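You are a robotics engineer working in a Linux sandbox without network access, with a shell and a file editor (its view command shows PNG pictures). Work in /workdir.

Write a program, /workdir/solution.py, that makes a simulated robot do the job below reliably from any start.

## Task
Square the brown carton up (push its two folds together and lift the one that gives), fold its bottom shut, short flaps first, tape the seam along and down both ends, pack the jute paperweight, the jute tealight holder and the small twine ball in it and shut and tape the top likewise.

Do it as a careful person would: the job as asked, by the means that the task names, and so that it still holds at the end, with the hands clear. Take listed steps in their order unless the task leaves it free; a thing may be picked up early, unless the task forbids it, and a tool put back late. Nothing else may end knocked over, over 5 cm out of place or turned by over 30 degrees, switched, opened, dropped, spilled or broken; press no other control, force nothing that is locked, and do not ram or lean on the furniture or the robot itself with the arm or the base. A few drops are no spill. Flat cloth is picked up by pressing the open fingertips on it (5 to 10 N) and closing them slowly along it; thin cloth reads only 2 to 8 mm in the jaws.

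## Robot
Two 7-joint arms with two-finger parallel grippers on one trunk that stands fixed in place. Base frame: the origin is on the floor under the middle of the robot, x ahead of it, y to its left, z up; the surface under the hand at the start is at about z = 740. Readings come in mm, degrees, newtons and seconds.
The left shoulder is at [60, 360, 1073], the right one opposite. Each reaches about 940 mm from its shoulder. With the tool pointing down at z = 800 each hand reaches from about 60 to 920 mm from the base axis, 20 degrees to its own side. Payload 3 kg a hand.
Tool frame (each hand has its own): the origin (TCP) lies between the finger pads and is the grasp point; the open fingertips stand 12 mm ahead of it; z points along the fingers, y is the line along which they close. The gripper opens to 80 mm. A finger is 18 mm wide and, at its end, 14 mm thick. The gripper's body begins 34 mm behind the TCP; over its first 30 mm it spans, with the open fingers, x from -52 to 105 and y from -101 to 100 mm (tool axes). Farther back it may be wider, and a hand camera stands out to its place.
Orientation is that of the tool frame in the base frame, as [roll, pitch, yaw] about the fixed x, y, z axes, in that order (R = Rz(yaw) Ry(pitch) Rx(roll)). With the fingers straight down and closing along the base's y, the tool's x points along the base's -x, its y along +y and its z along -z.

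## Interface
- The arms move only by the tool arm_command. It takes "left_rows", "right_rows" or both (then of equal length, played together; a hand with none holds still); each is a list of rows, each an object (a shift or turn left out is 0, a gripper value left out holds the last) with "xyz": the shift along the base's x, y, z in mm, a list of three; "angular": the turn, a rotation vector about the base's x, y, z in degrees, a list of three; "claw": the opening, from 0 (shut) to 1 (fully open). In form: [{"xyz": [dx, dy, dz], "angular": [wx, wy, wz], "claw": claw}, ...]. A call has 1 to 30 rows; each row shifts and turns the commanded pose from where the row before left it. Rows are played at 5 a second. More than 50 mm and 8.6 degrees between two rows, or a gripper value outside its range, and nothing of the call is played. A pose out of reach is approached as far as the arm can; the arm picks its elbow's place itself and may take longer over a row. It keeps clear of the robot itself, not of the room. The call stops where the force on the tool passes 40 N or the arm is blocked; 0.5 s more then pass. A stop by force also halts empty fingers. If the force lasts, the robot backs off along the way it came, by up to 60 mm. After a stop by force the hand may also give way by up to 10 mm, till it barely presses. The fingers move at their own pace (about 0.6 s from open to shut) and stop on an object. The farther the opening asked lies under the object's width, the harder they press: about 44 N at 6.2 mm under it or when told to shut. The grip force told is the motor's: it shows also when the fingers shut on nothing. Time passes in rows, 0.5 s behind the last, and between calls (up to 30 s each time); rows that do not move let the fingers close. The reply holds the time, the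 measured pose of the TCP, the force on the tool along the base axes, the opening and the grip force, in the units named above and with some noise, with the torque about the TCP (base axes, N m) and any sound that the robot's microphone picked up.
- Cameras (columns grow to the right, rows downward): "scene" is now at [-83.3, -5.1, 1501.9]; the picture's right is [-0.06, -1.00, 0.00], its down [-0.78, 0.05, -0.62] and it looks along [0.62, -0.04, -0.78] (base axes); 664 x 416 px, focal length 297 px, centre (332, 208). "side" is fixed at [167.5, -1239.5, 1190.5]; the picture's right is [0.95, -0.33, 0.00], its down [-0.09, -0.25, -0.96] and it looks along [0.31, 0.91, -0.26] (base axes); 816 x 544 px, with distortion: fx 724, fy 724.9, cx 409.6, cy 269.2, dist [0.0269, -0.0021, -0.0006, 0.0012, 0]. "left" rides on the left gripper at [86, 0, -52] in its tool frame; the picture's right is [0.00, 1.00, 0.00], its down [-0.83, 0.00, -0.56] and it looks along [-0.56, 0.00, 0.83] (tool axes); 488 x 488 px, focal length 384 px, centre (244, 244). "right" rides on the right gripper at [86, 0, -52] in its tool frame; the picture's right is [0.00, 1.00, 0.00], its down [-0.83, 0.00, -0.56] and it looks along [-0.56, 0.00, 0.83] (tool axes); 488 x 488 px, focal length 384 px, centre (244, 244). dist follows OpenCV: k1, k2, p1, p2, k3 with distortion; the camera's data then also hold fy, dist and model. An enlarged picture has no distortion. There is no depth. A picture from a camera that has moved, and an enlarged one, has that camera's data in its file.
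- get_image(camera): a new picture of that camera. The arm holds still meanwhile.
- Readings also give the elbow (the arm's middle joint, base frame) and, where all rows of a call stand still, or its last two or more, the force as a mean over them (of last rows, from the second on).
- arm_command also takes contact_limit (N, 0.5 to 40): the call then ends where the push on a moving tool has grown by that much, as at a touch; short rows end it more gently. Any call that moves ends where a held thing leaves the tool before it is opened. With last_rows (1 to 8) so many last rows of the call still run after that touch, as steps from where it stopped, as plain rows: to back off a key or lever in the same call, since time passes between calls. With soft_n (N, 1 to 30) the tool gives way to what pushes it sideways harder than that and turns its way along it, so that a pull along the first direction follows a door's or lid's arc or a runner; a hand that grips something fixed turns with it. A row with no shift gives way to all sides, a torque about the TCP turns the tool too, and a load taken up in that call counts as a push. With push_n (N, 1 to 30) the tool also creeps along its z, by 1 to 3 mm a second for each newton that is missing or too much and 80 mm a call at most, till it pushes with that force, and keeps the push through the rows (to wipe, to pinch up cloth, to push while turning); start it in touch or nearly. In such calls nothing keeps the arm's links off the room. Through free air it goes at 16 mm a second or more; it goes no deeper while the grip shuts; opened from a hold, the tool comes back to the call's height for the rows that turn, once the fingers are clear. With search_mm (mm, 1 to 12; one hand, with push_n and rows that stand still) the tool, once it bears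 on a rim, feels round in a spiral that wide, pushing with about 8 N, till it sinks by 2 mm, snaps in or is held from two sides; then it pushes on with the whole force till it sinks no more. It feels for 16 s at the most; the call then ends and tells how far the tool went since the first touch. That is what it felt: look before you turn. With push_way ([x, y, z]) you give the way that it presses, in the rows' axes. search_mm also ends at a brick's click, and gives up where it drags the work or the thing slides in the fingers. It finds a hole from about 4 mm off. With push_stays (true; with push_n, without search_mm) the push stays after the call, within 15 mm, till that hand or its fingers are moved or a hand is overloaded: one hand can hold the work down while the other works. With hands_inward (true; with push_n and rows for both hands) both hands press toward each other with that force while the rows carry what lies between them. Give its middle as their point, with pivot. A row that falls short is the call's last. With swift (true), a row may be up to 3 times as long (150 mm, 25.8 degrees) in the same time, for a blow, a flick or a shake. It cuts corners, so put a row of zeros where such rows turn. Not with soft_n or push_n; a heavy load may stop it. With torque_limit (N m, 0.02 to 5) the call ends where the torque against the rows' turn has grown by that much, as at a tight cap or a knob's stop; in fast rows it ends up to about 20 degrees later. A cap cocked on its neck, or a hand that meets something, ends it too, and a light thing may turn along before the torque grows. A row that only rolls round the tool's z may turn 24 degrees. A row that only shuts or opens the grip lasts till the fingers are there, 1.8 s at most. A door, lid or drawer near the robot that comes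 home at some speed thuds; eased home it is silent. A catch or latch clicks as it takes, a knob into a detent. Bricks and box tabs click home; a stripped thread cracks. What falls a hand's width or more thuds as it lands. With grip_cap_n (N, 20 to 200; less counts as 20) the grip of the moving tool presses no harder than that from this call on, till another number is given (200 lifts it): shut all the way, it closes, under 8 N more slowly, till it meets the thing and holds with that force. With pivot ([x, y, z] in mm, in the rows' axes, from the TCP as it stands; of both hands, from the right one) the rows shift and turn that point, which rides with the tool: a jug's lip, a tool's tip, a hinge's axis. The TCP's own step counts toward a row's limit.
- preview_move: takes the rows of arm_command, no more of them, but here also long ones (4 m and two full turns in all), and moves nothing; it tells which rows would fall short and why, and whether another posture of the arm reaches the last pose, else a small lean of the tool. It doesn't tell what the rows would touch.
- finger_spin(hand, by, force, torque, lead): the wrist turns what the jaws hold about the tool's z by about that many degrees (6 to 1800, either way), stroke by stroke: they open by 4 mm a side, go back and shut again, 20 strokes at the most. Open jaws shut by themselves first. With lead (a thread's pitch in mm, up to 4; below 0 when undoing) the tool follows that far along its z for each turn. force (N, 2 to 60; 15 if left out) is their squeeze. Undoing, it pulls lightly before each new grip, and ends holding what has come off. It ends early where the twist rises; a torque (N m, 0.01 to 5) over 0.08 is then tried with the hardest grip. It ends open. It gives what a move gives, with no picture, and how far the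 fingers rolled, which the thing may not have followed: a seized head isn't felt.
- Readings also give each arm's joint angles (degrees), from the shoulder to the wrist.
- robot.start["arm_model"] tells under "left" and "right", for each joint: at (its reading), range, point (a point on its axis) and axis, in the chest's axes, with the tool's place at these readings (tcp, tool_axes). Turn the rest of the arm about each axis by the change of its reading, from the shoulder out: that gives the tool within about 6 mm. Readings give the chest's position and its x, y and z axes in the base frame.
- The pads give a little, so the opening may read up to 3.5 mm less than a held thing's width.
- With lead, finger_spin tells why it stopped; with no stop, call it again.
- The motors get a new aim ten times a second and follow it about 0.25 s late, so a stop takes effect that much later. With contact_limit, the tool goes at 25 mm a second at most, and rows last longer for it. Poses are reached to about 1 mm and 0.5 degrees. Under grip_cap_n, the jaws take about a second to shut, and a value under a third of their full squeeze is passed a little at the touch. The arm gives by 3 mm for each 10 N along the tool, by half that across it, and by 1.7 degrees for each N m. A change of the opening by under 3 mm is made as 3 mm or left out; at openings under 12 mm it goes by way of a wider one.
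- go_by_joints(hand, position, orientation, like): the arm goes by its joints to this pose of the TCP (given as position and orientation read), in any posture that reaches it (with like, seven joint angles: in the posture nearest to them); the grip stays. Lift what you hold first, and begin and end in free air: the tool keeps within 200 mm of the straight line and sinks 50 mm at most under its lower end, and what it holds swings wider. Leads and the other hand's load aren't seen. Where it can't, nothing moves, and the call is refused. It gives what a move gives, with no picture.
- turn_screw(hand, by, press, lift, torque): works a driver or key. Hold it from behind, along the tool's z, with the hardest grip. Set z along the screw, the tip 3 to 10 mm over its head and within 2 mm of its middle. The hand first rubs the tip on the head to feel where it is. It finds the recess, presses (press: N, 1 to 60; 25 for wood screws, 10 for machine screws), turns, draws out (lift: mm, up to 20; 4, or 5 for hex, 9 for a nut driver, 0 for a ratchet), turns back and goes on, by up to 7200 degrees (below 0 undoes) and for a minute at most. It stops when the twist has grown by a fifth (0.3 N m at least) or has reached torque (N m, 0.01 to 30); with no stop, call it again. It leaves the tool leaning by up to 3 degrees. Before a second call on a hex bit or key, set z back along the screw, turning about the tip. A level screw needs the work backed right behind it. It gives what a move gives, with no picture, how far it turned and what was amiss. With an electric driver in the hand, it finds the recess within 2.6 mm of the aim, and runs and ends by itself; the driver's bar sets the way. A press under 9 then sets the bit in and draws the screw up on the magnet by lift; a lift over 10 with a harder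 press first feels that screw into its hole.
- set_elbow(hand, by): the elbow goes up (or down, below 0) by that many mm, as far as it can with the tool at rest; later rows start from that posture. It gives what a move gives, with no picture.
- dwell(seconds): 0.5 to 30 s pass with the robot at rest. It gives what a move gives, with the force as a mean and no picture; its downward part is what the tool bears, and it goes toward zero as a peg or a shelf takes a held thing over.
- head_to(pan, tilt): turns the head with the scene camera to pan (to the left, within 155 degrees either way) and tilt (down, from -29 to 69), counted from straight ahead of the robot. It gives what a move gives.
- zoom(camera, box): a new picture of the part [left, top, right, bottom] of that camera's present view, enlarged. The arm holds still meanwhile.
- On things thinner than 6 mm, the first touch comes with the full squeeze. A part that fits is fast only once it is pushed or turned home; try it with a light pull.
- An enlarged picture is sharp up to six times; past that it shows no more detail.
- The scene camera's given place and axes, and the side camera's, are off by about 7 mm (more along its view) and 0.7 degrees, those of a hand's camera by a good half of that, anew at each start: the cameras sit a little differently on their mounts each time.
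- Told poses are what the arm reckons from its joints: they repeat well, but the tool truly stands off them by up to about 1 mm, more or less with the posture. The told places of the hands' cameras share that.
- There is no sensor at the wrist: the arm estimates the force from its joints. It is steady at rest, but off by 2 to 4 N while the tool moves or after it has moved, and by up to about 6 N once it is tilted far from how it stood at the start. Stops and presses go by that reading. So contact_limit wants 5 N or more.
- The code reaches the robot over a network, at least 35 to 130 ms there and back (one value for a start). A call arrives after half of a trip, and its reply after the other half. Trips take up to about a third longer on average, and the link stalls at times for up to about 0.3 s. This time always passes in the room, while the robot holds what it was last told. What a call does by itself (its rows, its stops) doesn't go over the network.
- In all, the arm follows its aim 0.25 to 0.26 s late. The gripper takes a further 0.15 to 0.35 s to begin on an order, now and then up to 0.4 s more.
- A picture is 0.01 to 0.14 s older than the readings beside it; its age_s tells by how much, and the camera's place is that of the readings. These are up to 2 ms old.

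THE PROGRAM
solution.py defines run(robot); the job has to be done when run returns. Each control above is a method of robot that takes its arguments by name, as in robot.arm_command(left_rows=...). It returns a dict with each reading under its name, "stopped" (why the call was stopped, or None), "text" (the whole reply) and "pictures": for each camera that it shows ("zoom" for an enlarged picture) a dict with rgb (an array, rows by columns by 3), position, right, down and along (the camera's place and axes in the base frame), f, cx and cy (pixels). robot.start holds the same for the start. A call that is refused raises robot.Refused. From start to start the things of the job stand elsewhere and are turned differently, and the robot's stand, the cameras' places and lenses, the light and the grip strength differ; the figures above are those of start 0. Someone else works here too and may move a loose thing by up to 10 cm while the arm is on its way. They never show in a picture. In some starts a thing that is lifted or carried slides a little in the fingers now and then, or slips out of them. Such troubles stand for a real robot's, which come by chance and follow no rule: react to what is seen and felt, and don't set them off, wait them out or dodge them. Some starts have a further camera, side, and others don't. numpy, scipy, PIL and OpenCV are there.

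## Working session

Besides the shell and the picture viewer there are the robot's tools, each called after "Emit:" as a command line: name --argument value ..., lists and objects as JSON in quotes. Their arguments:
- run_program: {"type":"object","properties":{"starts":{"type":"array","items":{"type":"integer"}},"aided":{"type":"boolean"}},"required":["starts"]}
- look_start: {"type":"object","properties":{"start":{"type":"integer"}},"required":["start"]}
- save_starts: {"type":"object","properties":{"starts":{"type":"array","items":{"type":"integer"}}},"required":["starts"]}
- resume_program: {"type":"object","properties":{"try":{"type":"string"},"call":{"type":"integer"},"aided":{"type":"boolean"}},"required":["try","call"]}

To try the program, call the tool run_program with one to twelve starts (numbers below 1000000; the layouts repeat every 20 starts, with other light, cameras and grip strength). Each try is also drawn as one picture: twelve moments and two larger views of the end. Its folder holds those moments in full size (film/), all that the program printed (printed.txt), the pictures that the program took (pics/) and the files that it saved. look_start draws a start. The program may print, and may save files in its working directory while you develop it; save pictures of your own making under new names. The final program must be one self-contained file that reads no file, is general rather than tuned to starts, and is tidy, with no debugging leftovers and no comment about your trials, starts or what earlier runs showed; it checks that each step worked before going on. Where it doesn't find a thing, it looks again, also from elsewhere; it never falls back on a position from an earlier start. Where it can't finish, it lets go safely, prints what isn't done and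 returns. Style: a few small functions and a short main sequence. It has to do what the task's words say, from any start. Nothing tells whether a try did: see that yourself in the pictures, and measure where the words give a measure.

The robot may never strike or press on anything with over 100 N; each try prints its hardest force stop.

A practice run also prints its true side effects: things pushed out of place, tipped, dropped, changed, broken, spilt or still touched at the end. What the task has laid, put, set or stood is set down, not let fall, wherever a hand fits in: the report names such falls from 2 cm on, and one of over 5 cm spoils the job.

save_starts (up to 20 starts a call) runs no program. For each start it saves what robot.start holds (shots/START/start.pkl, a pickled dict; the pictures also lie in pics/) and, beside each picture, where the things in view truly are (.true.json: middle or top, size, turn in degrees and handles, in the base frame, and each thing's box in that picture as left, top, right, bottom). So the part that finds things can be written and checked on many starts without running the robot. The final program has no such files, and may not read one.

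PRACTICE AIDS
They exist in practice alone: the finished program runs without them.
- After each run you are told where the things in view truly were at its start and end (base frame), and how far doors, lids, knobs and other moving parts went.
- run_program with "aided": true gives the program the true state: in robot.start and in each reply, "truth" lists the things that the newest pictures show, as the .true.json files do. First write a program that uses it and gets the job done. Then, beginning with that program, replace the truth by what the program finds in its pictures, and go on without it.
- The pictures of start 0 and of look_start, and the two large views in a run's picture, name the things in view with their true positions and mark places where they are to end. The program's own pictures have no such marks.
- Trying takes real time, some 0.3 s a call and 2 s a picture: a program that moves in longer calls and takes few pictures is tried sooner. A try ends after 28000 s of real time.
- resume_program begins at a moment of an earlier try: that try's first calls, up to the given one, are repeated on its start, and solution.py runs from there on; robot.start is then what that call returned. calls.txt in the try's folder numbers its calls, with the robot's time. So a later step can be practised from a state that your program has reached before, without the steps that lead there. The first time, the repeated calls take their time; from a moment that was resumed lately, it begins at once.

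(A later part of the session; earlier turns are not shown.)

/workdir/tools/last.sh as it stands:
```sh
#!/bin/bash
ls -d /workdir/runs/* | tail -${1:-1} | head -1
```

```bash
cd /workdir && cat final/b_fit.py final/b_eyes.py
```

```text
# ---------------------------------------------------------------- outlines in pictures

def hue(*weights):
    """What makes a thing stand out from its ground, as weights on log red, green and blue."""
    return lambda logs: logs @ np.float32(weights)


RED, GREEN, BROWN, GREY = hue(3, -3, 0), hue(-2, 3, -1), hue(4, 0, -4), hue(-4, 0, 4)
WOOD, LIT_WOOD, JUTE, ORANGE = hue(8, -12, 4), hue(9.3, -12, 4), hue(8, -6, -2), hue(0, 4, -4)


def card(logs):
    """Yellower than the table, but not as orange as the roll of tape."""
    return hue(-4, 12, -8)(logs) - 2 * np.maximum(0, BROWN(logs) - 4.5)


def prism(corners, bottom, top):
    return np.array([(x, y, z) for z in (bottom, top) for x, y in corners], float)


def block(length, width, bottom, top, x=0, y=0):
    return prism([(x + a * length / 2, y + b * width / 2) for a in (-1, 1) for b in (-1, 1)], bottom, top)


def drum(radius, bottom, top, x=0, y=0):
    return prism([(x, y) + radius * lean(X, Y, angle)[:2] for angle in range(0, 360, 20)], bottom, top)


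class Shape:
    """Convex parts whose corners lie at `fixed` plus an arm that turns from `start` to `towards`.

    Parts of another tint are a shape of their own, `rest`.
    """

    def __init__(self, name, tint, *fixed, start=0, towards=0, good_fit=0.33, rest=None):
        self.name, self.tint, self.good_fit, self.rest = name, tint, good_fit, rest
        self.fixed, self.start, self.towards = np.vstack(fixed), start, towards
        self.parts = np.split(np.arange(len(self.fixed)), np.cumsum([len(part) for part in fixed])[:-1])

    def corners(self, states):
        """The corners in the base frame for each state (x, y, z, yaw, angle of the arms)."""
        local = self.fixed + lean(self.start, self.towards, states[:, 4, None, None])
        return local @ Rotation.from_euler("z", states[:, 3:4], degrees=True).inv().as_matrix() + states[:, None, :3]


class View:
    """A picture, with its camera put right by `offset` along the camera's own axes."""

    def __init__(self, picture, offset=(0, 0, 0)):
        self.axes = vec(picture["right"], picture["down"], picture["along"])
        self.eye = picture["position"] + vec(*offset) @ self.axes
        self.focal, self.centre = picture["f"], vec(picture["cx"], picture["cy"]) - 0.5
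        self.rgb = np.float32(picture["rgb"])

    def project(self, points):
        local = (points - self.eye) @ self.axes.T
        return local[..., :2] / np.maximum(local[..., 2:], 1) * self.focal + self.centre

    def tinted(self, tint, blur):
        return cv2.GaussianBlur(tint(np.log(self.rgb + 6)), (0, 0), blur)

    @staticmethod
    def sample(image, pixels):
        return cv2.remap(image, np.float32(pixels), None, cv2.INTER_LINEAR, borderValue=np.nan)

    def contrast(self, shape, states, reach):
        """For each state, how well its outline parts the shape's tint from the ground, from -1 to 1."""
        pixels = self.project(shape.corners(states))
        hulls = [part[cv2.convexHull(np.float32(pixels[0, part]), returnPoints=False)[:, 0]] for part in shape.parts]
        starts, ends = np.concatenate(hulls), np.concatenate([np.roll(hull, -1) for hull in hulls])
        lengths = np.linalg.norm(pixels[0, ends] - pixels[0, starts], axis=1)
        spots = np.interp(np.arange(0.5, 160) / 160 * lengths.sum(), np.r_[0, lengths.cumsum()], range(len(starts) + 1))
        edge = spots.astype(int)
        runs = pixels[:, ends[edge]] - pixels[:, starts[edge]]
        points = pixels[:, starts[edge]] + runs * (spots - edge)[:, None]
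        inward = runs[..., ::-1] * (-reach, reach) / (np.linalg.norm(runs, axis=2, keepdims=True) + 1e-6)
        image = self.tinted(shape.tint, reach / 2)
        steps = self.sample(image, points + inward) - self.sample(image, points - inward)
        outer = [all(cv2.pointPolygonTest(np.float32(pixels[0, hull]), point, True) < 1 for hull in hulls)
                 for point in points[0]]
        scores = np.nan_to_num(np.tanh(steps[:, outer])).mean(axis=1)
        return (scores + self.contrast(shape.rest, states, reach)) / 2 if shape.rest else scores

    def fit(self, shape, guess, spread):
        """The state within `spread` of the guess whose outline fits best, and how well it does."""
        random, guess, spread = np.random.default_rng(0), vec(*guess), vec(*spread)
        size = np.ptp(shape.fixed, axis=0)[:2].max()
        reach = min(spread[0] / 5, size / 6, 20) * self.focal / np.linalg.norm(guess[:3] - self.eye)
        states = guess + random.uniform(-1, 1, (15000, 5)) * spread * np.repeat([0, 0.25, 1], [1, 2999, 12000])[:, None]
        for turn in range(20):
            scores = self.contrast(shape, states, max(2.0, reach * 0.75 ** turn))
            best = states[np.argsort(-scores)[:40]]
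            base, plus, minus = best[random.integers(40, size=(3, 600))]
            states = np.vstack([best, np.clip(base + 0.8 * (plus - minus), guess - spread, guess + spread)])
        return best[0], scores.max()


def lying_tube(name):
    """The carton on a long wall, flat or opened; its arms are the short walls."""
    walls = np.repeat([0, SHORT + 1], 4)[:, None]
    return Shape(name, card, block(LONG + 1, WALL + 2 * FLAP, 0, 7), start=walls * X, towards=walls * Z)


def open_tube(rim):
    """The standing carton with its upper flaps up; its arms are the short walls."""
    walls = np.tile([-FLANK, FLANK], 4)[:, None]
    return Shape("open carton", card, block(2 * END, 0, TABLE - rim, FLAP - 1), start=walls * X, towards=walls * Y)


def folded_box(rim):
    """The standing carton with its upper short flaps folded in; its arms are the long flaps."""
    sides = np.repeat([0, 0, 0, -1, 0, 1], 4)[:, None]
    return Shape("folded carton", card, block(2 * END, 2 * FLANK, TABLE - rim, 1),
                 *(block(LONG, 3, 0, 0, y=87 * side) for side in (-1, 1)),
                 start=FLAP * abs(sides) * Z, towards=-FLAP * sides * Y)


def gun_on_edge(pitch, height):
    """The gun standing with its nose down by `pitch`; the origin lies `height` under the middle of its roll."""
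    stand = shift(z=height) @ spin(Y, pitch) @ spin(X, 90) @ shift(-76.7, -27)
    tape = (carried(stand, part) for part in (drum(53, -24, 24, 76.7, 27), drum(13, -24, 24, *ROLLER[:2])))
    return Shape("tape gun", RED, carried(stand, HANDLE), good_fit=0.45, rest=Shape("tape", ORANGE, *tape))


FLAT, LYING = lying_tube("flat carton"), lying_tube("opened carton")
HANDLE = block(128, 22, -14, 14, -50)
GUN = Shape("tape gun", RED, HANDLE, drum(37, 27, 27, 76.7, 27), good_fit=0.45)
OVERTURNED = Shape("tape gun", RED, HANDLE, drum(10, 20, 20, 24, -54) * (3.2, 1, 1), good_fit=0.45)
ON_EDGE = (gun_on_edge(-6, 29), gun_on_edge(132, 22))
BOARD = Shape("board", GREY, block(150, 300, 0, 9))
PAPERWEIGHT = Shape("jute paperweight", JUTE, block(99, 53, 3, 30), good_fit=0.48)
HOLDER = Shape("jute tealight holder", JUTE, drum(27, 2, 39), good_fit=0.5)
BALL = Shape("small twine ball", GREEN, np.vstack([drum(27, 15, 27), drum(17, 3, 39)]))


# ---------------------------------------------------------------- finding things

HAND_CAMERA = rigid((86, 0, -52), np.column_stack([Y, lean(-X, -Z, 34), lean(Z, -X, 34)]))
# The table that carton and hands need: half widths (second row) by the distance ahead of or behind the middle.
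FLAT_ROOM = [85, 95, 145, 160], [252, 227, 227, -300]
WORK_ROOM = [35, 45, 95, 150, 160], [240, 152, 130, 45, -300]


def state_of(pose, angle=0):
    return vec(*pose[:3, 3], yaw_of(pose), angle)


def top_of(shape, state):
    corners = shape.corners(state[None])[0]
    return vec(*(corners.min(axis=0) + corners.max(axis=0))[:2] / 2, corners[:, 2].max())


class Eyes:
    """Finds things with the cameras, and keeps where they were last seen or put."""

    def __init__(self, arms):
        self.arms, self.offsets = arms, {camera: (0, 0, 0) for camera in HANDS + ("scene",)}
        self.carton = self.gun_home = self.board = self.flat_place = self.work = None
        self.angle, self.flaps, self.touched, self.things = 2, None, False, {}

    def view(self, camera):
        return View(self.arms.call("get_image", camera=camera)["pictures"][camera], self.offsets[camera])

    def look(self, hand, target, distance, tilt=12, bearing=0):
        """A hand's picture of a point, from the robot's side of it or `bearing` degrees left of that.

        What is too far off for this `tilt` is seen more from the side.
        """
        self.arms.park(*set(HANDS) - {hand})
        back = lean(-X, Y, bearing)
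        for slant in range(tilt, tilt + 25, 3):
            up, down = lean(Z, back, slant), lean(-back, Z, slant)
            camera = rigid(target + distance * up, np.column_stack([np.cross(up, down), down, -up]))
            pose = camera @ np.linalg.inv(HAND_CAMERA)
            if np.linalg.norm(carried(pose, WRIST) - SHOULDER[hand]) < REACH:
                break
        if slant > tilt: log("   slant", hand, tilt, slant)
        self.arms.go(hand, pose, jaws=80, exact=False)
        self.arms.settle(hand)
        return self.view(hand)

    def search(self, shape, guess, turn, bend=0):
        """Look for a thing all round a guess with the head's camera."""
        for pan in (0, 25, -25):
            self.arms.call("head_to", pan=pan, tilt=52)
            state, score = self.view("scene").fit(shape, guess, (280, 280, 0, turn, bend))
            if score > shape.good_fit:
                return state
        raise Trouble(f"the {shape.name} was not found")

    def find(self, hand, shape, pose, angle=0, turn=25, bend=0, **viewpoint):
        """The pose and the angle of a thing, from a hand's picture that has it in the middle."""
        guess = state_of(pose, angle)
        for _ in range(4):
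            view = self.look(hand, top_of(shape, guess), **viewpoint)
            state, score = view.fit(shape, guess, (110, 110, 5, turn, bend))
            state[2] = guess[2]
            if score < shape.good_fit:
                self.arms.park(hand)
                state = self.search(shape, guess, turn, bend)
            elif np.linalg.norm(state[:2] - guess[:2]) < 35:
                return place(*state[:4]), state[4]
            guess = state
        raise Trouble(f"the {shape.name} could not be made out")

    def calibrate(self, hand, shape, pose, angle=0):
        """Learn how a hand's camera sits on its mount from three views of a thing of known height."""
        guess, self.offsets[hand] = state_of(pose, angle), (0, 0, 0)
        views = [self.look(hand, top_of(shape, guess), 400, bearing=bearing) for bearing in (-45, 0, 45)]
        seen = np.concatenate([view.fit(shape, guess, (45, 45, 18, 8, 0))[0][:3] - guess[2] * Z for view in views])
        effects = np.vstack([np.column_stack([-view.axes.T, X, Y]) for view in views])
        answer, _, _, strengths = np.linalg.lstsq(effects, seen, rcond=None)
        log("   strengths", strengths * 10)
        require(strengths.min() > 0.3, f"the {hand} camera's views were too much alike")
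        require(abs(effects @ answer - seen).max() < 4, f"the {hand} camera's views did not agree")
        self.offsets[hand] = answer[:3]
        self.arms.park(hand)
        return place(*answer[3:], *guess[2:4])

    def survey(self):
        """Find the carton, the gun and the board, and choose the places to work at."""
        self.arms.park(*HANDS)
        self.carton, self.gun_home, board = (place(*self.search(shape, guess, turn)[:4]) for shape, guess, turn in (
            (FLAT, (560, -120, TABLE, -90, 2), 45), (GUN, (520, -570, GUN_HEIGHT, 0, 0), 45),
            (BOARD, (580, 230, TABLE, 0, 0), 90)))
        self.board = self.calibrate(LEFT, BOARD, board)
        self.board = self.find(LEFT, BOARD, self.board, distance=400)[0]
        self.arms.park(LEFT)
        self.carton = self.calibrate(RIGHT, FLAT, self.carton, 2)
        self.things = dict.fromkeys((PAPERWEIGHT, HOLDER, BALL), self.board @ shift(z=9))
        self.gun_home = self.gun()[0]
        middle = (self.carton @ shift(85))[:3, 3]
        edge = self.table_edge(middle)
        x = max(385, edge + np.interp(edge, [420, 500], [80, 62]))
        y = np.interp(x, [400, 500, 505], [-170, -230, -150])
        self.work = place(x, self.free_spot(x, y, WORK_ROOM)[0], TABLE, -90)
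        nearest = max(edge + 45, 375)
        choices = np.arange(nearest, max(nearest + 1, min(middle[0] - 25, 460)), 5)
        x = max(choices, key=lambda x: min(self.free_spot(x, 0, FLAT_ROOM)[1], 10) + x / 10)
        self.flat_place = place(x, self.free_spot(x, middle[1], FLAT_ROOM)[0], TABLE, -90) @ shift(-85)

    def table_edge(self, middle):
        """The x of the table's near edge, where the wood begins on both sides of the flat carton."""
        view = self.look(RIGHT, middle - 100 * X, 480)
        grid = middle + np.array([[(x, y, 0) for y in np.r_[-300:-210:3, 212:300:3]] for x in range(-350, -40, 2)])
        ahead, behind = view.project(grid + 4 * X), view.project(grid - 4 * X)
        wood, lit = view.tinted(WOOD, 1.5), view.tinted(LIT_WOOD, 1.5)
        steps = np.minimum(view.sample(lit, ahead) - view.sample(lit, behind),
                           view.sample(wood, ahead) - view.sample(wood, view.project(middle[None, None] + 30 * Y)))
        steps = np.nan_to_num(np.tanh(steps)).mean(axis=1)
        require(steps.max() > 0.2, "the table's edge was not found")
        return grid[steps.argmax(), 0, 0]

    def free_spot(self, x, y, room):
        """The y nearest to the one given that leaves the room between gun and board, and the play there."""
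        corners = BOARD.fixed[[0, 1, 3, 2]]
        board = carried(self.board, np.vstack(np.linspace(corners, np.roll(corners, 1, axis=0), 60)))
        gun = carried(self.gun_home, [*drum(53, 0, 0, 76.7, 27), *np.linspace((-116, 11, 0), (194, -13, 0), 30)])
        right = max(gun[:, 1] + np.interp(abs(gun[:, 0] - x) - 20, *room))
        left = min(board[:, 1] - np.interp(abs(board[:, 0] - x), *room))
        middle = (left + right) / 2
        return np.clip(y, min(right, middle), max(left, middle)), left - right

    def flat(self):
        self.carton = self.find(RIGHT, FLAT, self.carton, 2, distance=420)[0]
        return self.carton

    def lying(self):
        self.carton, self.angle = self.find(LEFT, LYING, shift(z=TABLE - self.carton[2, 3]) @ self.carton, self.angle,
                                            bend=45, distance=380, tilt=30, bearing=60)
        return self.carton

    def open_box(self, hand=LEFT, bend=0):
        self.carton, self.angle = self.find(hand, open_tube(self.carton[2, 3]), self.carton, self.angle,
                                            bend=bend, distance=320)
        return self.carton

    def shut_box(self):
        self.carton, self.flaps = self.find(LEFT, folded_box(self.carton[2, 3]), place(*self.carton[:3, 3], -120),
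                                            self.flaps, turn=70, bend=30, distance=340)
        return self.carton

    def tape_on(self, box, spots):
        """Whether these spots of the carton's right half, and their twins on the left, differ from the card beside."""
        contrasts = []
        for hand in HANDS:
            view = self.look(hand, carried(box, 60 * SIDE[hand] * X), 300, 42, -80 * SIDE[hand])
            logs, points = view.tinted(lambda logs: logs, 2), np.array([spots]) * (SIDE[hand], 1, 1)
            near, left, right, far = (view.sample(logs, view.project(carried(box, points + v * Y)))[0]
                                      for v in (-42, -8, 8, 42))
            contrasts += list(np.linalg.norm(left + right - near - far, axis=1) / 2)
        self.arms.park(RIGHT)
        log("   tape", (100 * np.array(contrasts)).astype(int))
        return not np.any(np.array(contrasts) < 0.22)

    def gun(self):
        """The gun's pose, and the shape that it shows: GUN as it is needed, else OVERTURNED or one ON_EDGE."""
        for leftwards in (0, 220, 440):
            guess = state_of(shift(y=leftwards) @ self.gun_home)
            for distance in (540, 460, 400):
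                view = self.look(RIGHT, top_of(GUN, guess), distance)
                fits = [(*view.fit(shape, guess, (distance / 2, distance / 2, 0, 180, 0)), shape)
                        for shape in (GUN, OVERTURNED, *ON_EDGE)]
                guess, score, shape = max(fits, key=lambda fit: fit[1])
                if score > 0.8:
                    break
            if score > shape.good_fit:
                return self.find(RIGHT, shape, place(*guess[:4]), distance=330)[0], shape
        raise Trouble("the tape gun was not found")

    def thing(self, shape):
        """Where a thing to be packed is, facing away from the left shoulder as far as its shape lets it."""
        spot = self.things[shape][:3, 3]
        bearing = np.degrees(np.arctan2(*(spot - SHOULDER[LEFT])[1::-1]))
        pose = self.find(LEFT, shape, place(*spot, bearing), turn=90 * (shape is PAPERWEIGHT), distance=280, tilt=20)[0]
        pose[2, 3] = TABLE + 9 * np.all(abs((np.linalg.inv(self.board) @ pose)[:2, 3]) < (80, 155))
        self.things[shape] = pose
        return pose
```

```bash
cd /workdir && cat tools/lg.sh; ls runs/088_start96 runs/088_start96/pics | head -120; tools/lg.sh 420 500 runs/088_start96 | cut -c1-220
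```

```text
#!/bin/bash
# compact log of the newest run: lg.sh [from] [to] [dir]
d=${3:-$(/workdir/tools/last.sh)}
awk -v a=${1:-0} -v b=${2:-9999} '{ if ($1+0>0) n=$1+0; if (n>=a && n<=b) print }' $d/log.txt | grep -v "^[0-9]* [a-z_:0-9]* \(dwe\|get\|go_\)\|^[0-9]* look" | sed -e 's/ arm / /' -e 's/ rw=\(89\|90\|91\)//' -e 's/ t90//' | awk -F'|' '{ if (NF>1 && $2==p) print $1; else print; if (NF>1) p=$2 }' | cut -c1-190
runs/088_start96:
calls.txt
eyes_1.pkl
eyes_139.pkl
eyes_164.pkl
eyes_179.pkl
eyes_221.pkl
eyes_304.pkl
eyes_310.pkl
eyes_345.pkl
eyes_365.pkl
eyes_370.pkl
eyes_415.pkl
eyes_420.pkl
eyes_52.pkl
film
film.png
fits.txt
joints.txt
log.txt
pics
printed.txt
solution.py

runs/088_start96/pics:
000_left.json
000_left.png
000_right.json
000_right.png
000_scene.json
000_scene.png
000_side.json
000_side.png
010_scene.json
010_scene.png
012_scene.json
012_scene.png
014_scene.json
014_scene.png
018_left.json
018_left.png
021_left.json
021_left.png
025_left.json
025_left.png
032_left.json
032_left.png
040_right.json
040_right.png
043_right.json
043_right.png
047_right.json
047_right.png
054_right.json
054_right.png
058_right.json
058_right.png
062_right.json
062_right.png
065_right.json
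065_right.png
093_right.json
093_right.png
120_right.json
120_right.png
167_left.json
167_left.png
170_left.json
170_left.png
195_right.json
195_right.png
198_right.json
198_right.png
211_left.json
211_left.png
214_left.json
214_left.png
228_left.json
228_left.png
259_left.json
259_left.png
262_left.json
262_left.png
268_right.json
268_right.png
272_right.json
272_right.png
335_left.json
335_left.png
338_left.json
338_left.png
344_right.json
344_right.png
351_right.json
351_right.png
354_right.json
354_right.png
360_left.json
360_left.png
379_left.json
379_left.png
382_left.json
382_left.png
388_right.json
388_right.png
394_left.json
394_left.png
397_left.json
397_left.png
421_left.json
421_left.png
424_left.json
424_left.png
427_left.json
427_left.png
447_left.json
447_left.png
450_left.json
450_left.png
473_left.json
420 push_aside:1052 L[404 -173 1008] F[-1 2 -2] w59.8 | rw=88 pap[407 -95 764] tea[408 -258 767] C[472 -186 792] y-90
== step 12 at call 420
   fit open carton 0.60 [ 384. -189.  846.  -90.   90.] err [-0.8  0.5  2.6 -0.3  2.2]
   fit small twine ball 0.52 [534.  94. 745. -21.   0.] err [-0.6 -1.6 -4.1  0.   0. ]
   fit small twine ball 0.56 [536.  96. 747. -21.   0.] err [ 1.   0.2 -1.8  0.   0. ]
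430 pack:1023 L[536 96 907] F[-1 1 0] w79.7 | pap[407 -95 764] tea[408 -258 767] C[472 -186 792] y-90
431 pack:1024 L[536 96 777] F[-1 1 2] w79.7 
432 pack:1025 L[536 96 777] F[-1 1 1] w45.7 
433 pack:1028 L[485 -14 988] F[0 0 -2] w28.3 | pap[407 -95 764] tea[408 -258 767] C[472 -186 792] y-90 HEARD thud STOP stopped in row 10 (left hand): the held thing left the tool; the comman
TROUBLE the was stopped (stopped in row 10 (left hand): the held thing left the tool; the commanded pose is now the measured one)
435 let_go:1077 R[349 -600 1080] F[0 0 1] w79.9 | pap[407 -95 764] tea[408 -258 767] C[472 -186 792] y-90
436 let_go:1078 R[349 -600 1110] F[1 1 1] w79.9 
437 let_go:1080 R[349 -600 1110] F[0 1 1] w79.9 
439 let_go:1080 R[350 -600 1080] F[2 1 2] w79.9 
441 let_go:1077 L[485 -14 988] F[0 0 -1] w16.0 
442 let_go:1078 L[487 -14 1017] F[0 0 -1] w16.0 
443 let_go:1080 L[488 -15 1080] F[0 0 -2] w16.0 
445 let_go:1080 L[351 600 1080] F[0 -1 0] w16.0 | rw=88 pap[407 -95 764] tea[408 -258 767] C[472 -186 792] y-90
   fit open carton 0.60 [ 384. -189.  846.  -90.   90.] err [-0.7  0.4  2.6 -0.2  2.2]
   fit small twine ball 0.05 [375. -28. 750. -41.   0.] err [16.9  7.6  5.   0.   0. ]
452 find:421 L[460 -14 1081] F[0 0 0] w79.9 | pap[407 -95 764] tea[408 -258 767] C[472 -186 792] y-90
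454 find:421 L[350 600 1080] F[0 0 0] w79.9 | rw=88 pap[407 -95 764] tea[408 -258 767] C[472 -186 792] y-90
455 search:407 hea 
   fit small twine ball 0.68 [361. -33. 745. -41.   0.] err [2.6 3.2 0.  0.  0. ]
   fit small twine ball 0.36 [359. -37. 740. -41.   0.] err [ 0.8 -0.8 -5.   0.   0. ]
460 pack:1023 L[359 -38 898] F[-1 0 1] w79.9 | ltf=-3 rw=88 pap[406 -91 764] tea[400 -254 767] C[467 -185 792] y-93
461 pack:1024 L[359 -37 894] F[0 0 1] w79.9 | rw=88 pap[405 -90 764] tea[398 -253 767] C[466 -185 792] y-93 STOP stopped in row 2 (left hand): the force on the tool changed by as much as was
TROUBLE the hand met something beside the small twine ball
463 let_go:1077 R[350 -599 1080] F[0 1 0] w79.9 | rw=88 pap[405 -90 764] tea[398 -253 767] C[466 -185 792] y-93
464 let_go:1078 R[349 -598 1110] F[1 1 0] w79.9 
465 let_go:1080 R[349 -599 1110] F[1 1 0] w79.9 
467 let_go:1080 R[350 -601 1080] F[1 1 1] w79.9 
469 let_go:1077 L[359 -37 894] F[-1 0 0] w79.9 
470 let_go:1078 L[361 -39 924] F[0 1 -2] w79.9 | rw=88 pap[405 -90 764] tea[398 -253 767] C[466 -185 792] y-94
471 let_go:1080 L[360 -38 1079] F[0 0 -1] w79.9 
473 let_go:1080 L[350 600 1080] F[0 1 0] w79.9 
   fit open carton 0.55 [ 379. -182.  844.  -94.   90.] err [0.2 0.7 0.  0.2 2.2]
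   fit small twine ball 0.41 [360. -33. 735. -53.   0.] err [ 2.8 -0.4 -5.   0.   0. ]
480 pack:1023 L[360 -33 898] F[0 -1 2] w79.9 | rw=88 pap[404 -86 764] tea[386 -248 767] C[458 -184 792] y-97
481 pack:1024 L[360 -34 896] F[-1 1 3] w79.9 | rw=88 pap[404 -86 764] tea[386 -248 767] C[458 -184 792] y-97 STOP stopped in row 1 (left hand): the force on the tool changed by as much as wa
TROUBLE the hand met something beside the small twine ball
483 let_go:1077 R[350 -600 1080] F[1 0 1] w79.9 | rw=88 pap[404 -86 764] tea[386 -248 767] C[458 -184 792] y-97
484 let_go:1078 R[350 -600 1110] F[0 1 0] w79.9 | rw=88 pap[404 -86 764] tea[386 -247 767] C[458 -184 792] y-97
485 let_go:1080 R[350 -600 1110] F[0 1 0] w79.9 
487 let_go:1080 R[350 -600 1081] F[1 1 2] w79.9 
489 let_go:1077 L[360 -34 896] F[-1 0 0] w79.9 
490 let_go:1078 L[361 -36 925] F[1 0 0] w79.9 | rw=88 pap[404 -85 764] tea[385 -247 767] C[458 -184 792] y-97
491 let_go:1080 L[362 -35 1078] F[-1 0 -1] w79.9 
493 let_go:1080 L[350 600 1080] F[-1 0 0] w79.9 
GAVE UP 12
```

```bash
cd /workdir && ls runs/088_start96/pics | grep png | tail -12; tools/lg.sh 365 420 runs/088_start96 | cut -c1-200; cat tools/sheet.py | head -20
```

```text
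427_left.png
447_left.png
450_left.png
473_left.png
476_left.png
479_left.png
499_left.png
502_left.png
507_scene.png
510_left.png
527_left.png
530_left.png
365 pack:1039 L[405 -170 1009] F[0 0 -1] w62.3 | rw=88 pap[405 -151 762] C[471 -167 792] y-90
== step 9 at call 365
366 push_aside:1046 L[405 -170 818] F[-1 -1 -1] w0.0 
367 push_aside:1047 L[406 -168 776] F[-1 1 -1] w0.0 | rw=88 pap[406 -126 764] C[472 -169 792] y-91
368 push_aside:1049 L[406 -169 776] F[-1 1 -1] w79.9 | rw=88 pap[406 -85 764] C[472 -169 792] y-91
369 push_aside:1051 L[406 -169 776] F[-1 1 -1] w59.9 
370 push_aside:1052 L[405 -170 1008] F[-1 1 -2] w59.9 | rw=88 pap[405 -85 764] C[471 -169 792] y-91
== step 10 at call 370
   fit open carton 0.62 [ 384. -173.  845.  -90.   90.] err [-0.2 -1.7  1.6  0.5  2.2]
   fit jute tealight holder 0.73 [699. 203. 754. -21.   0.] err [-4.3 -1.3  4.8  0.   0. ]
   fit jute tealight holder 0.86 [701. 204. 754. -21.   0.] err [-2.3  0.2  5.   0.   0. ]
380 pack:1023 L[701 204 907] F[-1 0 -1] w79.9 
381 pack:1024 L[701 204 776] F[0 0 1] w79.9 
382 pack:1025 L[701 204 776] F[0 1 0] w54.5 
383 pack:1028 L[702 204 972] F[0 2 -1] w41.4 | rw=88 pap[405 -85 764] C[471 -169 792] y-91 HEARD thud STOP stopped in row 6 (left hand): the held thing left the tool; the commanded pose is n
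TROUBLE the was stopped (stopped in row 6 (left hand): the held thing left the tool; the commanded pose is now the measured one)
385 let_go:1077 R[350 -600 1080] F[1 0 1] w79.9 | rw=88 pap[405 -85 764] C[471 -169 792] y-91
386 let_go:1078 R[350 -600 1110] F[2 -1 0] w79.9 
387 let_go:1080 R[350 -600 1110] F[1 0 0] w79.9 
389 let_go:1080 R[350 -600 1079] F[1 0 2] w79.9 
391 let_go:1077 L[702 204 973] F[-1 1 -1] w16.0 
392 let_go:1078 L[704 203 1002] F[-1 0 -2] w16.0 
393 let_go:1080 L[703 203 1080] F[0 2 -1] w16.0 
395 let_go:1080 L[351 600 1080] F[0 0 -1] w16.0 
   fit open carton 0.62 [ 384. -173.  845.  -91.   90.] err [-0.1 -1.9  1.5  0.4  2.2]
   fit jute tealight holder 0.77 [700. 204. 750. -14.   0.] err [-0.8 -0.2  5.   0.   0. ]
402 pack:1023 L[700 204 906] F[-2 1 -1] w79.7 
403 pack:1024 L[700 203 777] F[-1 0 1] w79.7 
404 pack:1025 L[700 203 777] F[-1 0 1] w53.8 
405 pack:1028 L[405 -173 988] F[0 1 0] w53.8 
407 pack:1030 L[405 -193 785] F[0 1 0] w53.8 | rw=88 pap[406 -90 764] tea[405 -194 777] C[471 -175 792] y-91
408 pack:1031 L[405 -194 783] F[-1 1 0] w53.8 | rw=88 pap[406 -90 764] tea[405 -194 775] C[471 -175 792] y-91
409 pack:1031 L[405 -193 780] F[-1 1 0] w53.8 | rw=88 pap[406 -90 764] tea[405 -193 773] C[471 -175 792] y-91
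410 pack:1031 L[405 -193 778] F[-1 0 0] w53.8 | rw=88 pap[406 -90 764] tea[405 -193 770] C[471 -176 792] y-91
411 pack:1031 L[405 -193 777] F[-1 0 0] w53.8 | rw=88 pap[406 -91 764] tea[405 -194 769] C[471 -176 792] y-91
412 pack:1031 L[405 -194 776] F[-1 0 0] w53.8 | rw=88 pap[406 -91 764] tea[405 -194 768] C[471 -176 792] y-91
413 pack:1031 L[405 -194 775] F[-1 0 2] w53.8 | rw=88 pap[406 -91 764] tea[405 -194 767] C[472 -176 792] y-91
   pressed 11.5 g 25.5 T [-6  0 -8]
414 pack:1038 L[405 -194 775] F[0 0 0] w61.9 | rw=88 pap[406 -91 764] tea[405 -192 766] C[472 -176 792] y-91
415 pack:1039 L[405 -173 1009] F[-2 1 -2] w61.9 
== step 11 at call 415
416 push_aside:1046 L[405 -174 818] F[-1 0 0] w0.0 
417 push_aside:1047 L[406 -175 779] F[0 5 6] w0.0 | rw=88 pap[407 -107 764] tea[408 -217 766] C[473 -192 792] y-90
418 push_aside:1049 L[406 -176 782] F[2 0 4] w79.7 | rw=88 pap[407 -95 764] tea[408 -258 767] C[472 -186 792] y-90
419 push_aside:1051 L[406 -175 779] F[0 0 0] w59.8 
420 push_aside:1052 L[404 -173 1008] F[-1 2 -2] w59.8 
== step 12 at call 420
import sys, cv2, numpy as np
def sheet(paths, out, cols=2, scale=1.0, labels=None):
    ims=[]
    for i,p in enumerate(paths):
        im=cv2.imread(p) if isinstance(p,str) else p.copy()
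        im=cv2.resize(im,None,fx=scale,fy=scale,interpolation=cv2.INTER_AREA if scale<1 else cv2.INTER_CUBIC)
        lab = labels[i] if labels else (p[-32:] if isinstance(p,str) else str(i))
        cv2.putText(im,lab,(4,14),0,0.45,(0,0,0),3); cv2.putText(im,lab,(4,14),0,0.45,(0,255,255),1)
        ims.append(im)
    h=max(i.shape[0] for i in ims); w=max(i.shape[1] for i in ims)
    rows=(len(ims)+cols-1)//cols
    S=np.zeros((rows*h,cols*w,3),np.uint8)
    for k,im in enumerate(ims):
        r,c=divmod(k,cols); S[r*h:r*h+im.shape[0],c*w:c*w+im.shape[1]]=im
    cv2.imwrite(out,S)
if __name__=='__main__':
    sheet(sys.argv[4:],sys.argv[1],int(sys.argv[2]),float(sys.argv[3]))
```

```bash
cd /workdir && P=runs/088_start96/pics; python3 tools/sheet.py view/a.png 3 0.9 $P/499_left.png $P/502_left.png $P/507_scene.png $P/510_left.png $P/527_left.png $P/530_left.png
```

```text
(no output)
```

View /workdir/view/a.png

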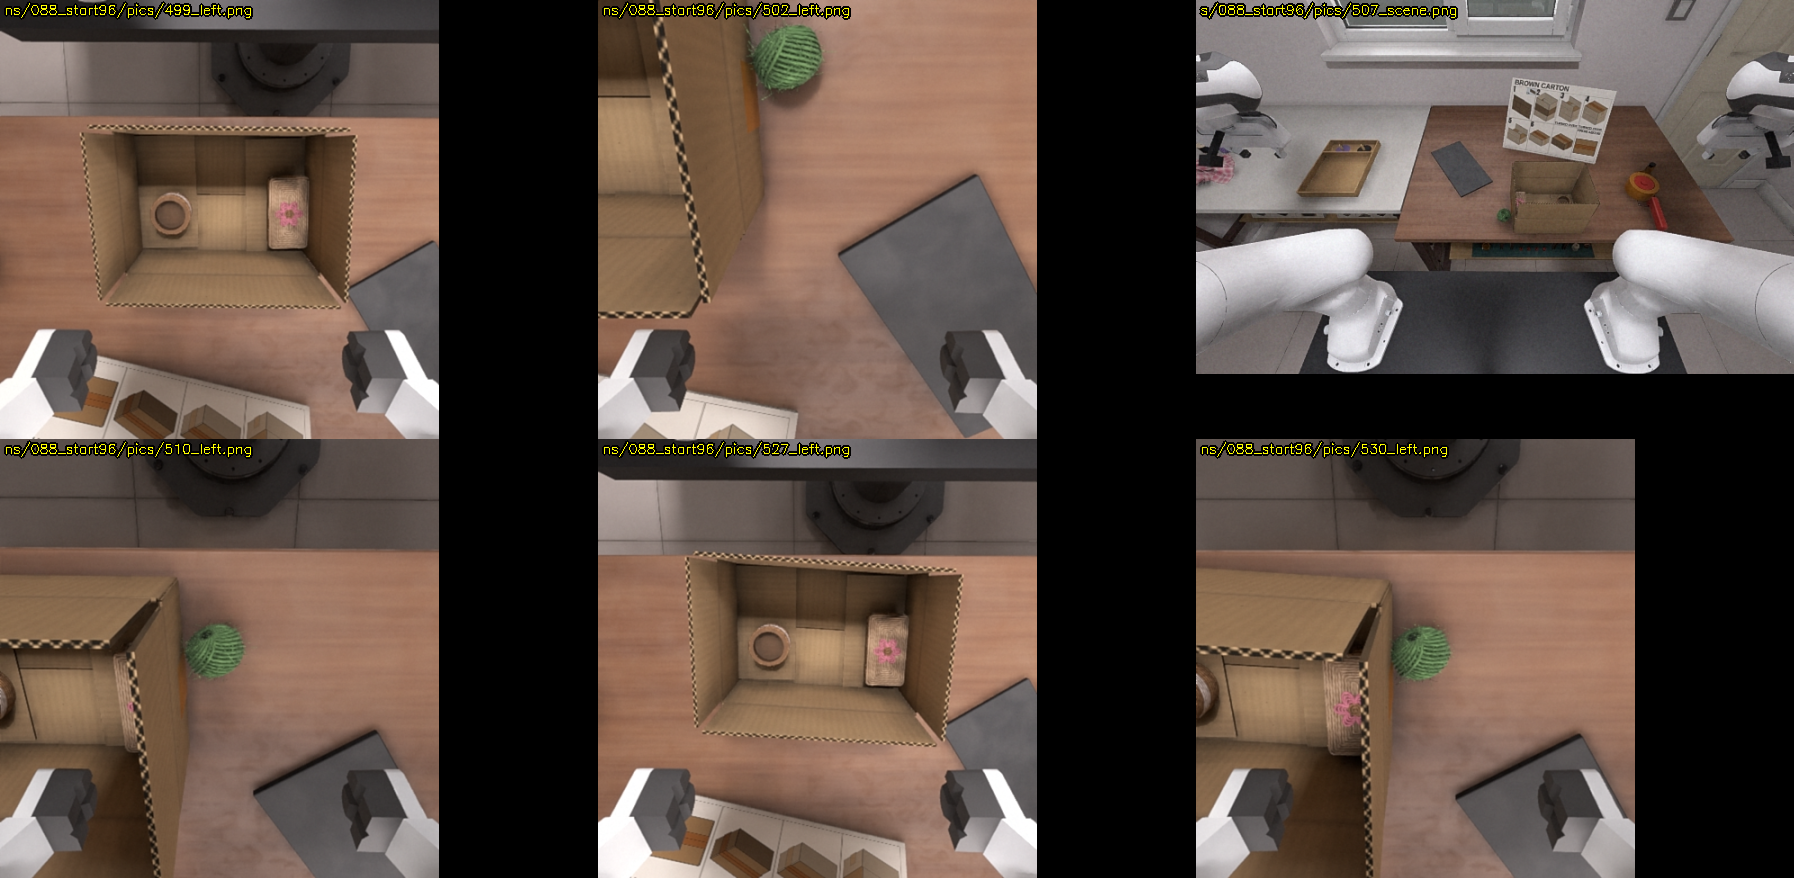

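```bash
cd /workdir && for d in runs/0[5-8]*_start*; do [ -f $d/log.txt ] || continue; n=$(grep -c "== step 8\|== step 10\|== step 12" $d/log.txt); s=$(grep "held thing left" $d/log.txt | grep -v TROUBLE | awk '{print $1,$2,$4,$5,$6}' | tr '\n' ';'); [ -n "$s" ] && echo "$d packs=$n $s"; done | cut -c1-250; echo; grep -l "== step 12" runs/0[5-8]*/log.txt | wc -l
```

```text
runs/051_start2 packs=0 257 pack:844 L[469 292 960];
runs/054_start3 packs=3 421 let_go:899 R[392 -495 1074];
runs/057_start4 packs=3 315 pack:887 L[610 102 1014];
runs/065_start12 packs=0 208 roll:762 R[405 -524 1004];
runs/066_start13 packs=3 350 pack:900 L[655 132 1014];375 pack:900 L[677 173 911];
runs/066_start18 packs=3 473 put_gun_back:803 R[441 -564 987];513 roll:766 R[423 -549 1058];
runs/066_start8 packs=3 418 pack:900 L[668 72 1014];
runs/073_start27 packs=3 530 put_gun_back:896 R[454 -546 936];
runs/073_start42 packs=3 234 roll:859 R[390 -383 1216];405 pack:1003 L[470 291 930];
runs/074_start29 packs=3 493 roll:870 R[513 -469 1132];
runs/074_start37 packs=3 394 pack:1014 L[570 -74 988];
runs/074_start44 packs=3 255 roll:870 R[536 -570 998];
runs/078_start62 packs=0 277 roll:871 R[388 -414 1053];
runs/078_start63 packs=3 253 tape:949 R[459 -647 923];
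runs/078_start68 packs=3 560 roll:871 R[635 -579 955];
runs/080_start62 packs=0 62 arm -421 864] F[-1;
runs/083_start89 packs=3 419 pack:1027 L[574 -119 988];
runs/083_start94 packs=3 507 put_gun_back:919 R[504 -496 934];
runs/088_start115 packs=3 498 put_gun_back:920 R[465 -546 936];
runs/088_start86 packs=3 507 roll:883 R[404 -576 1126];
runs/088_start87 packs=3 361 pack:1028 L[662 162 894];
runs/088_start96 packs=3 383 pack:1028 L[702 204 972];433 pack:1028 L[485 -14 988];

74
```

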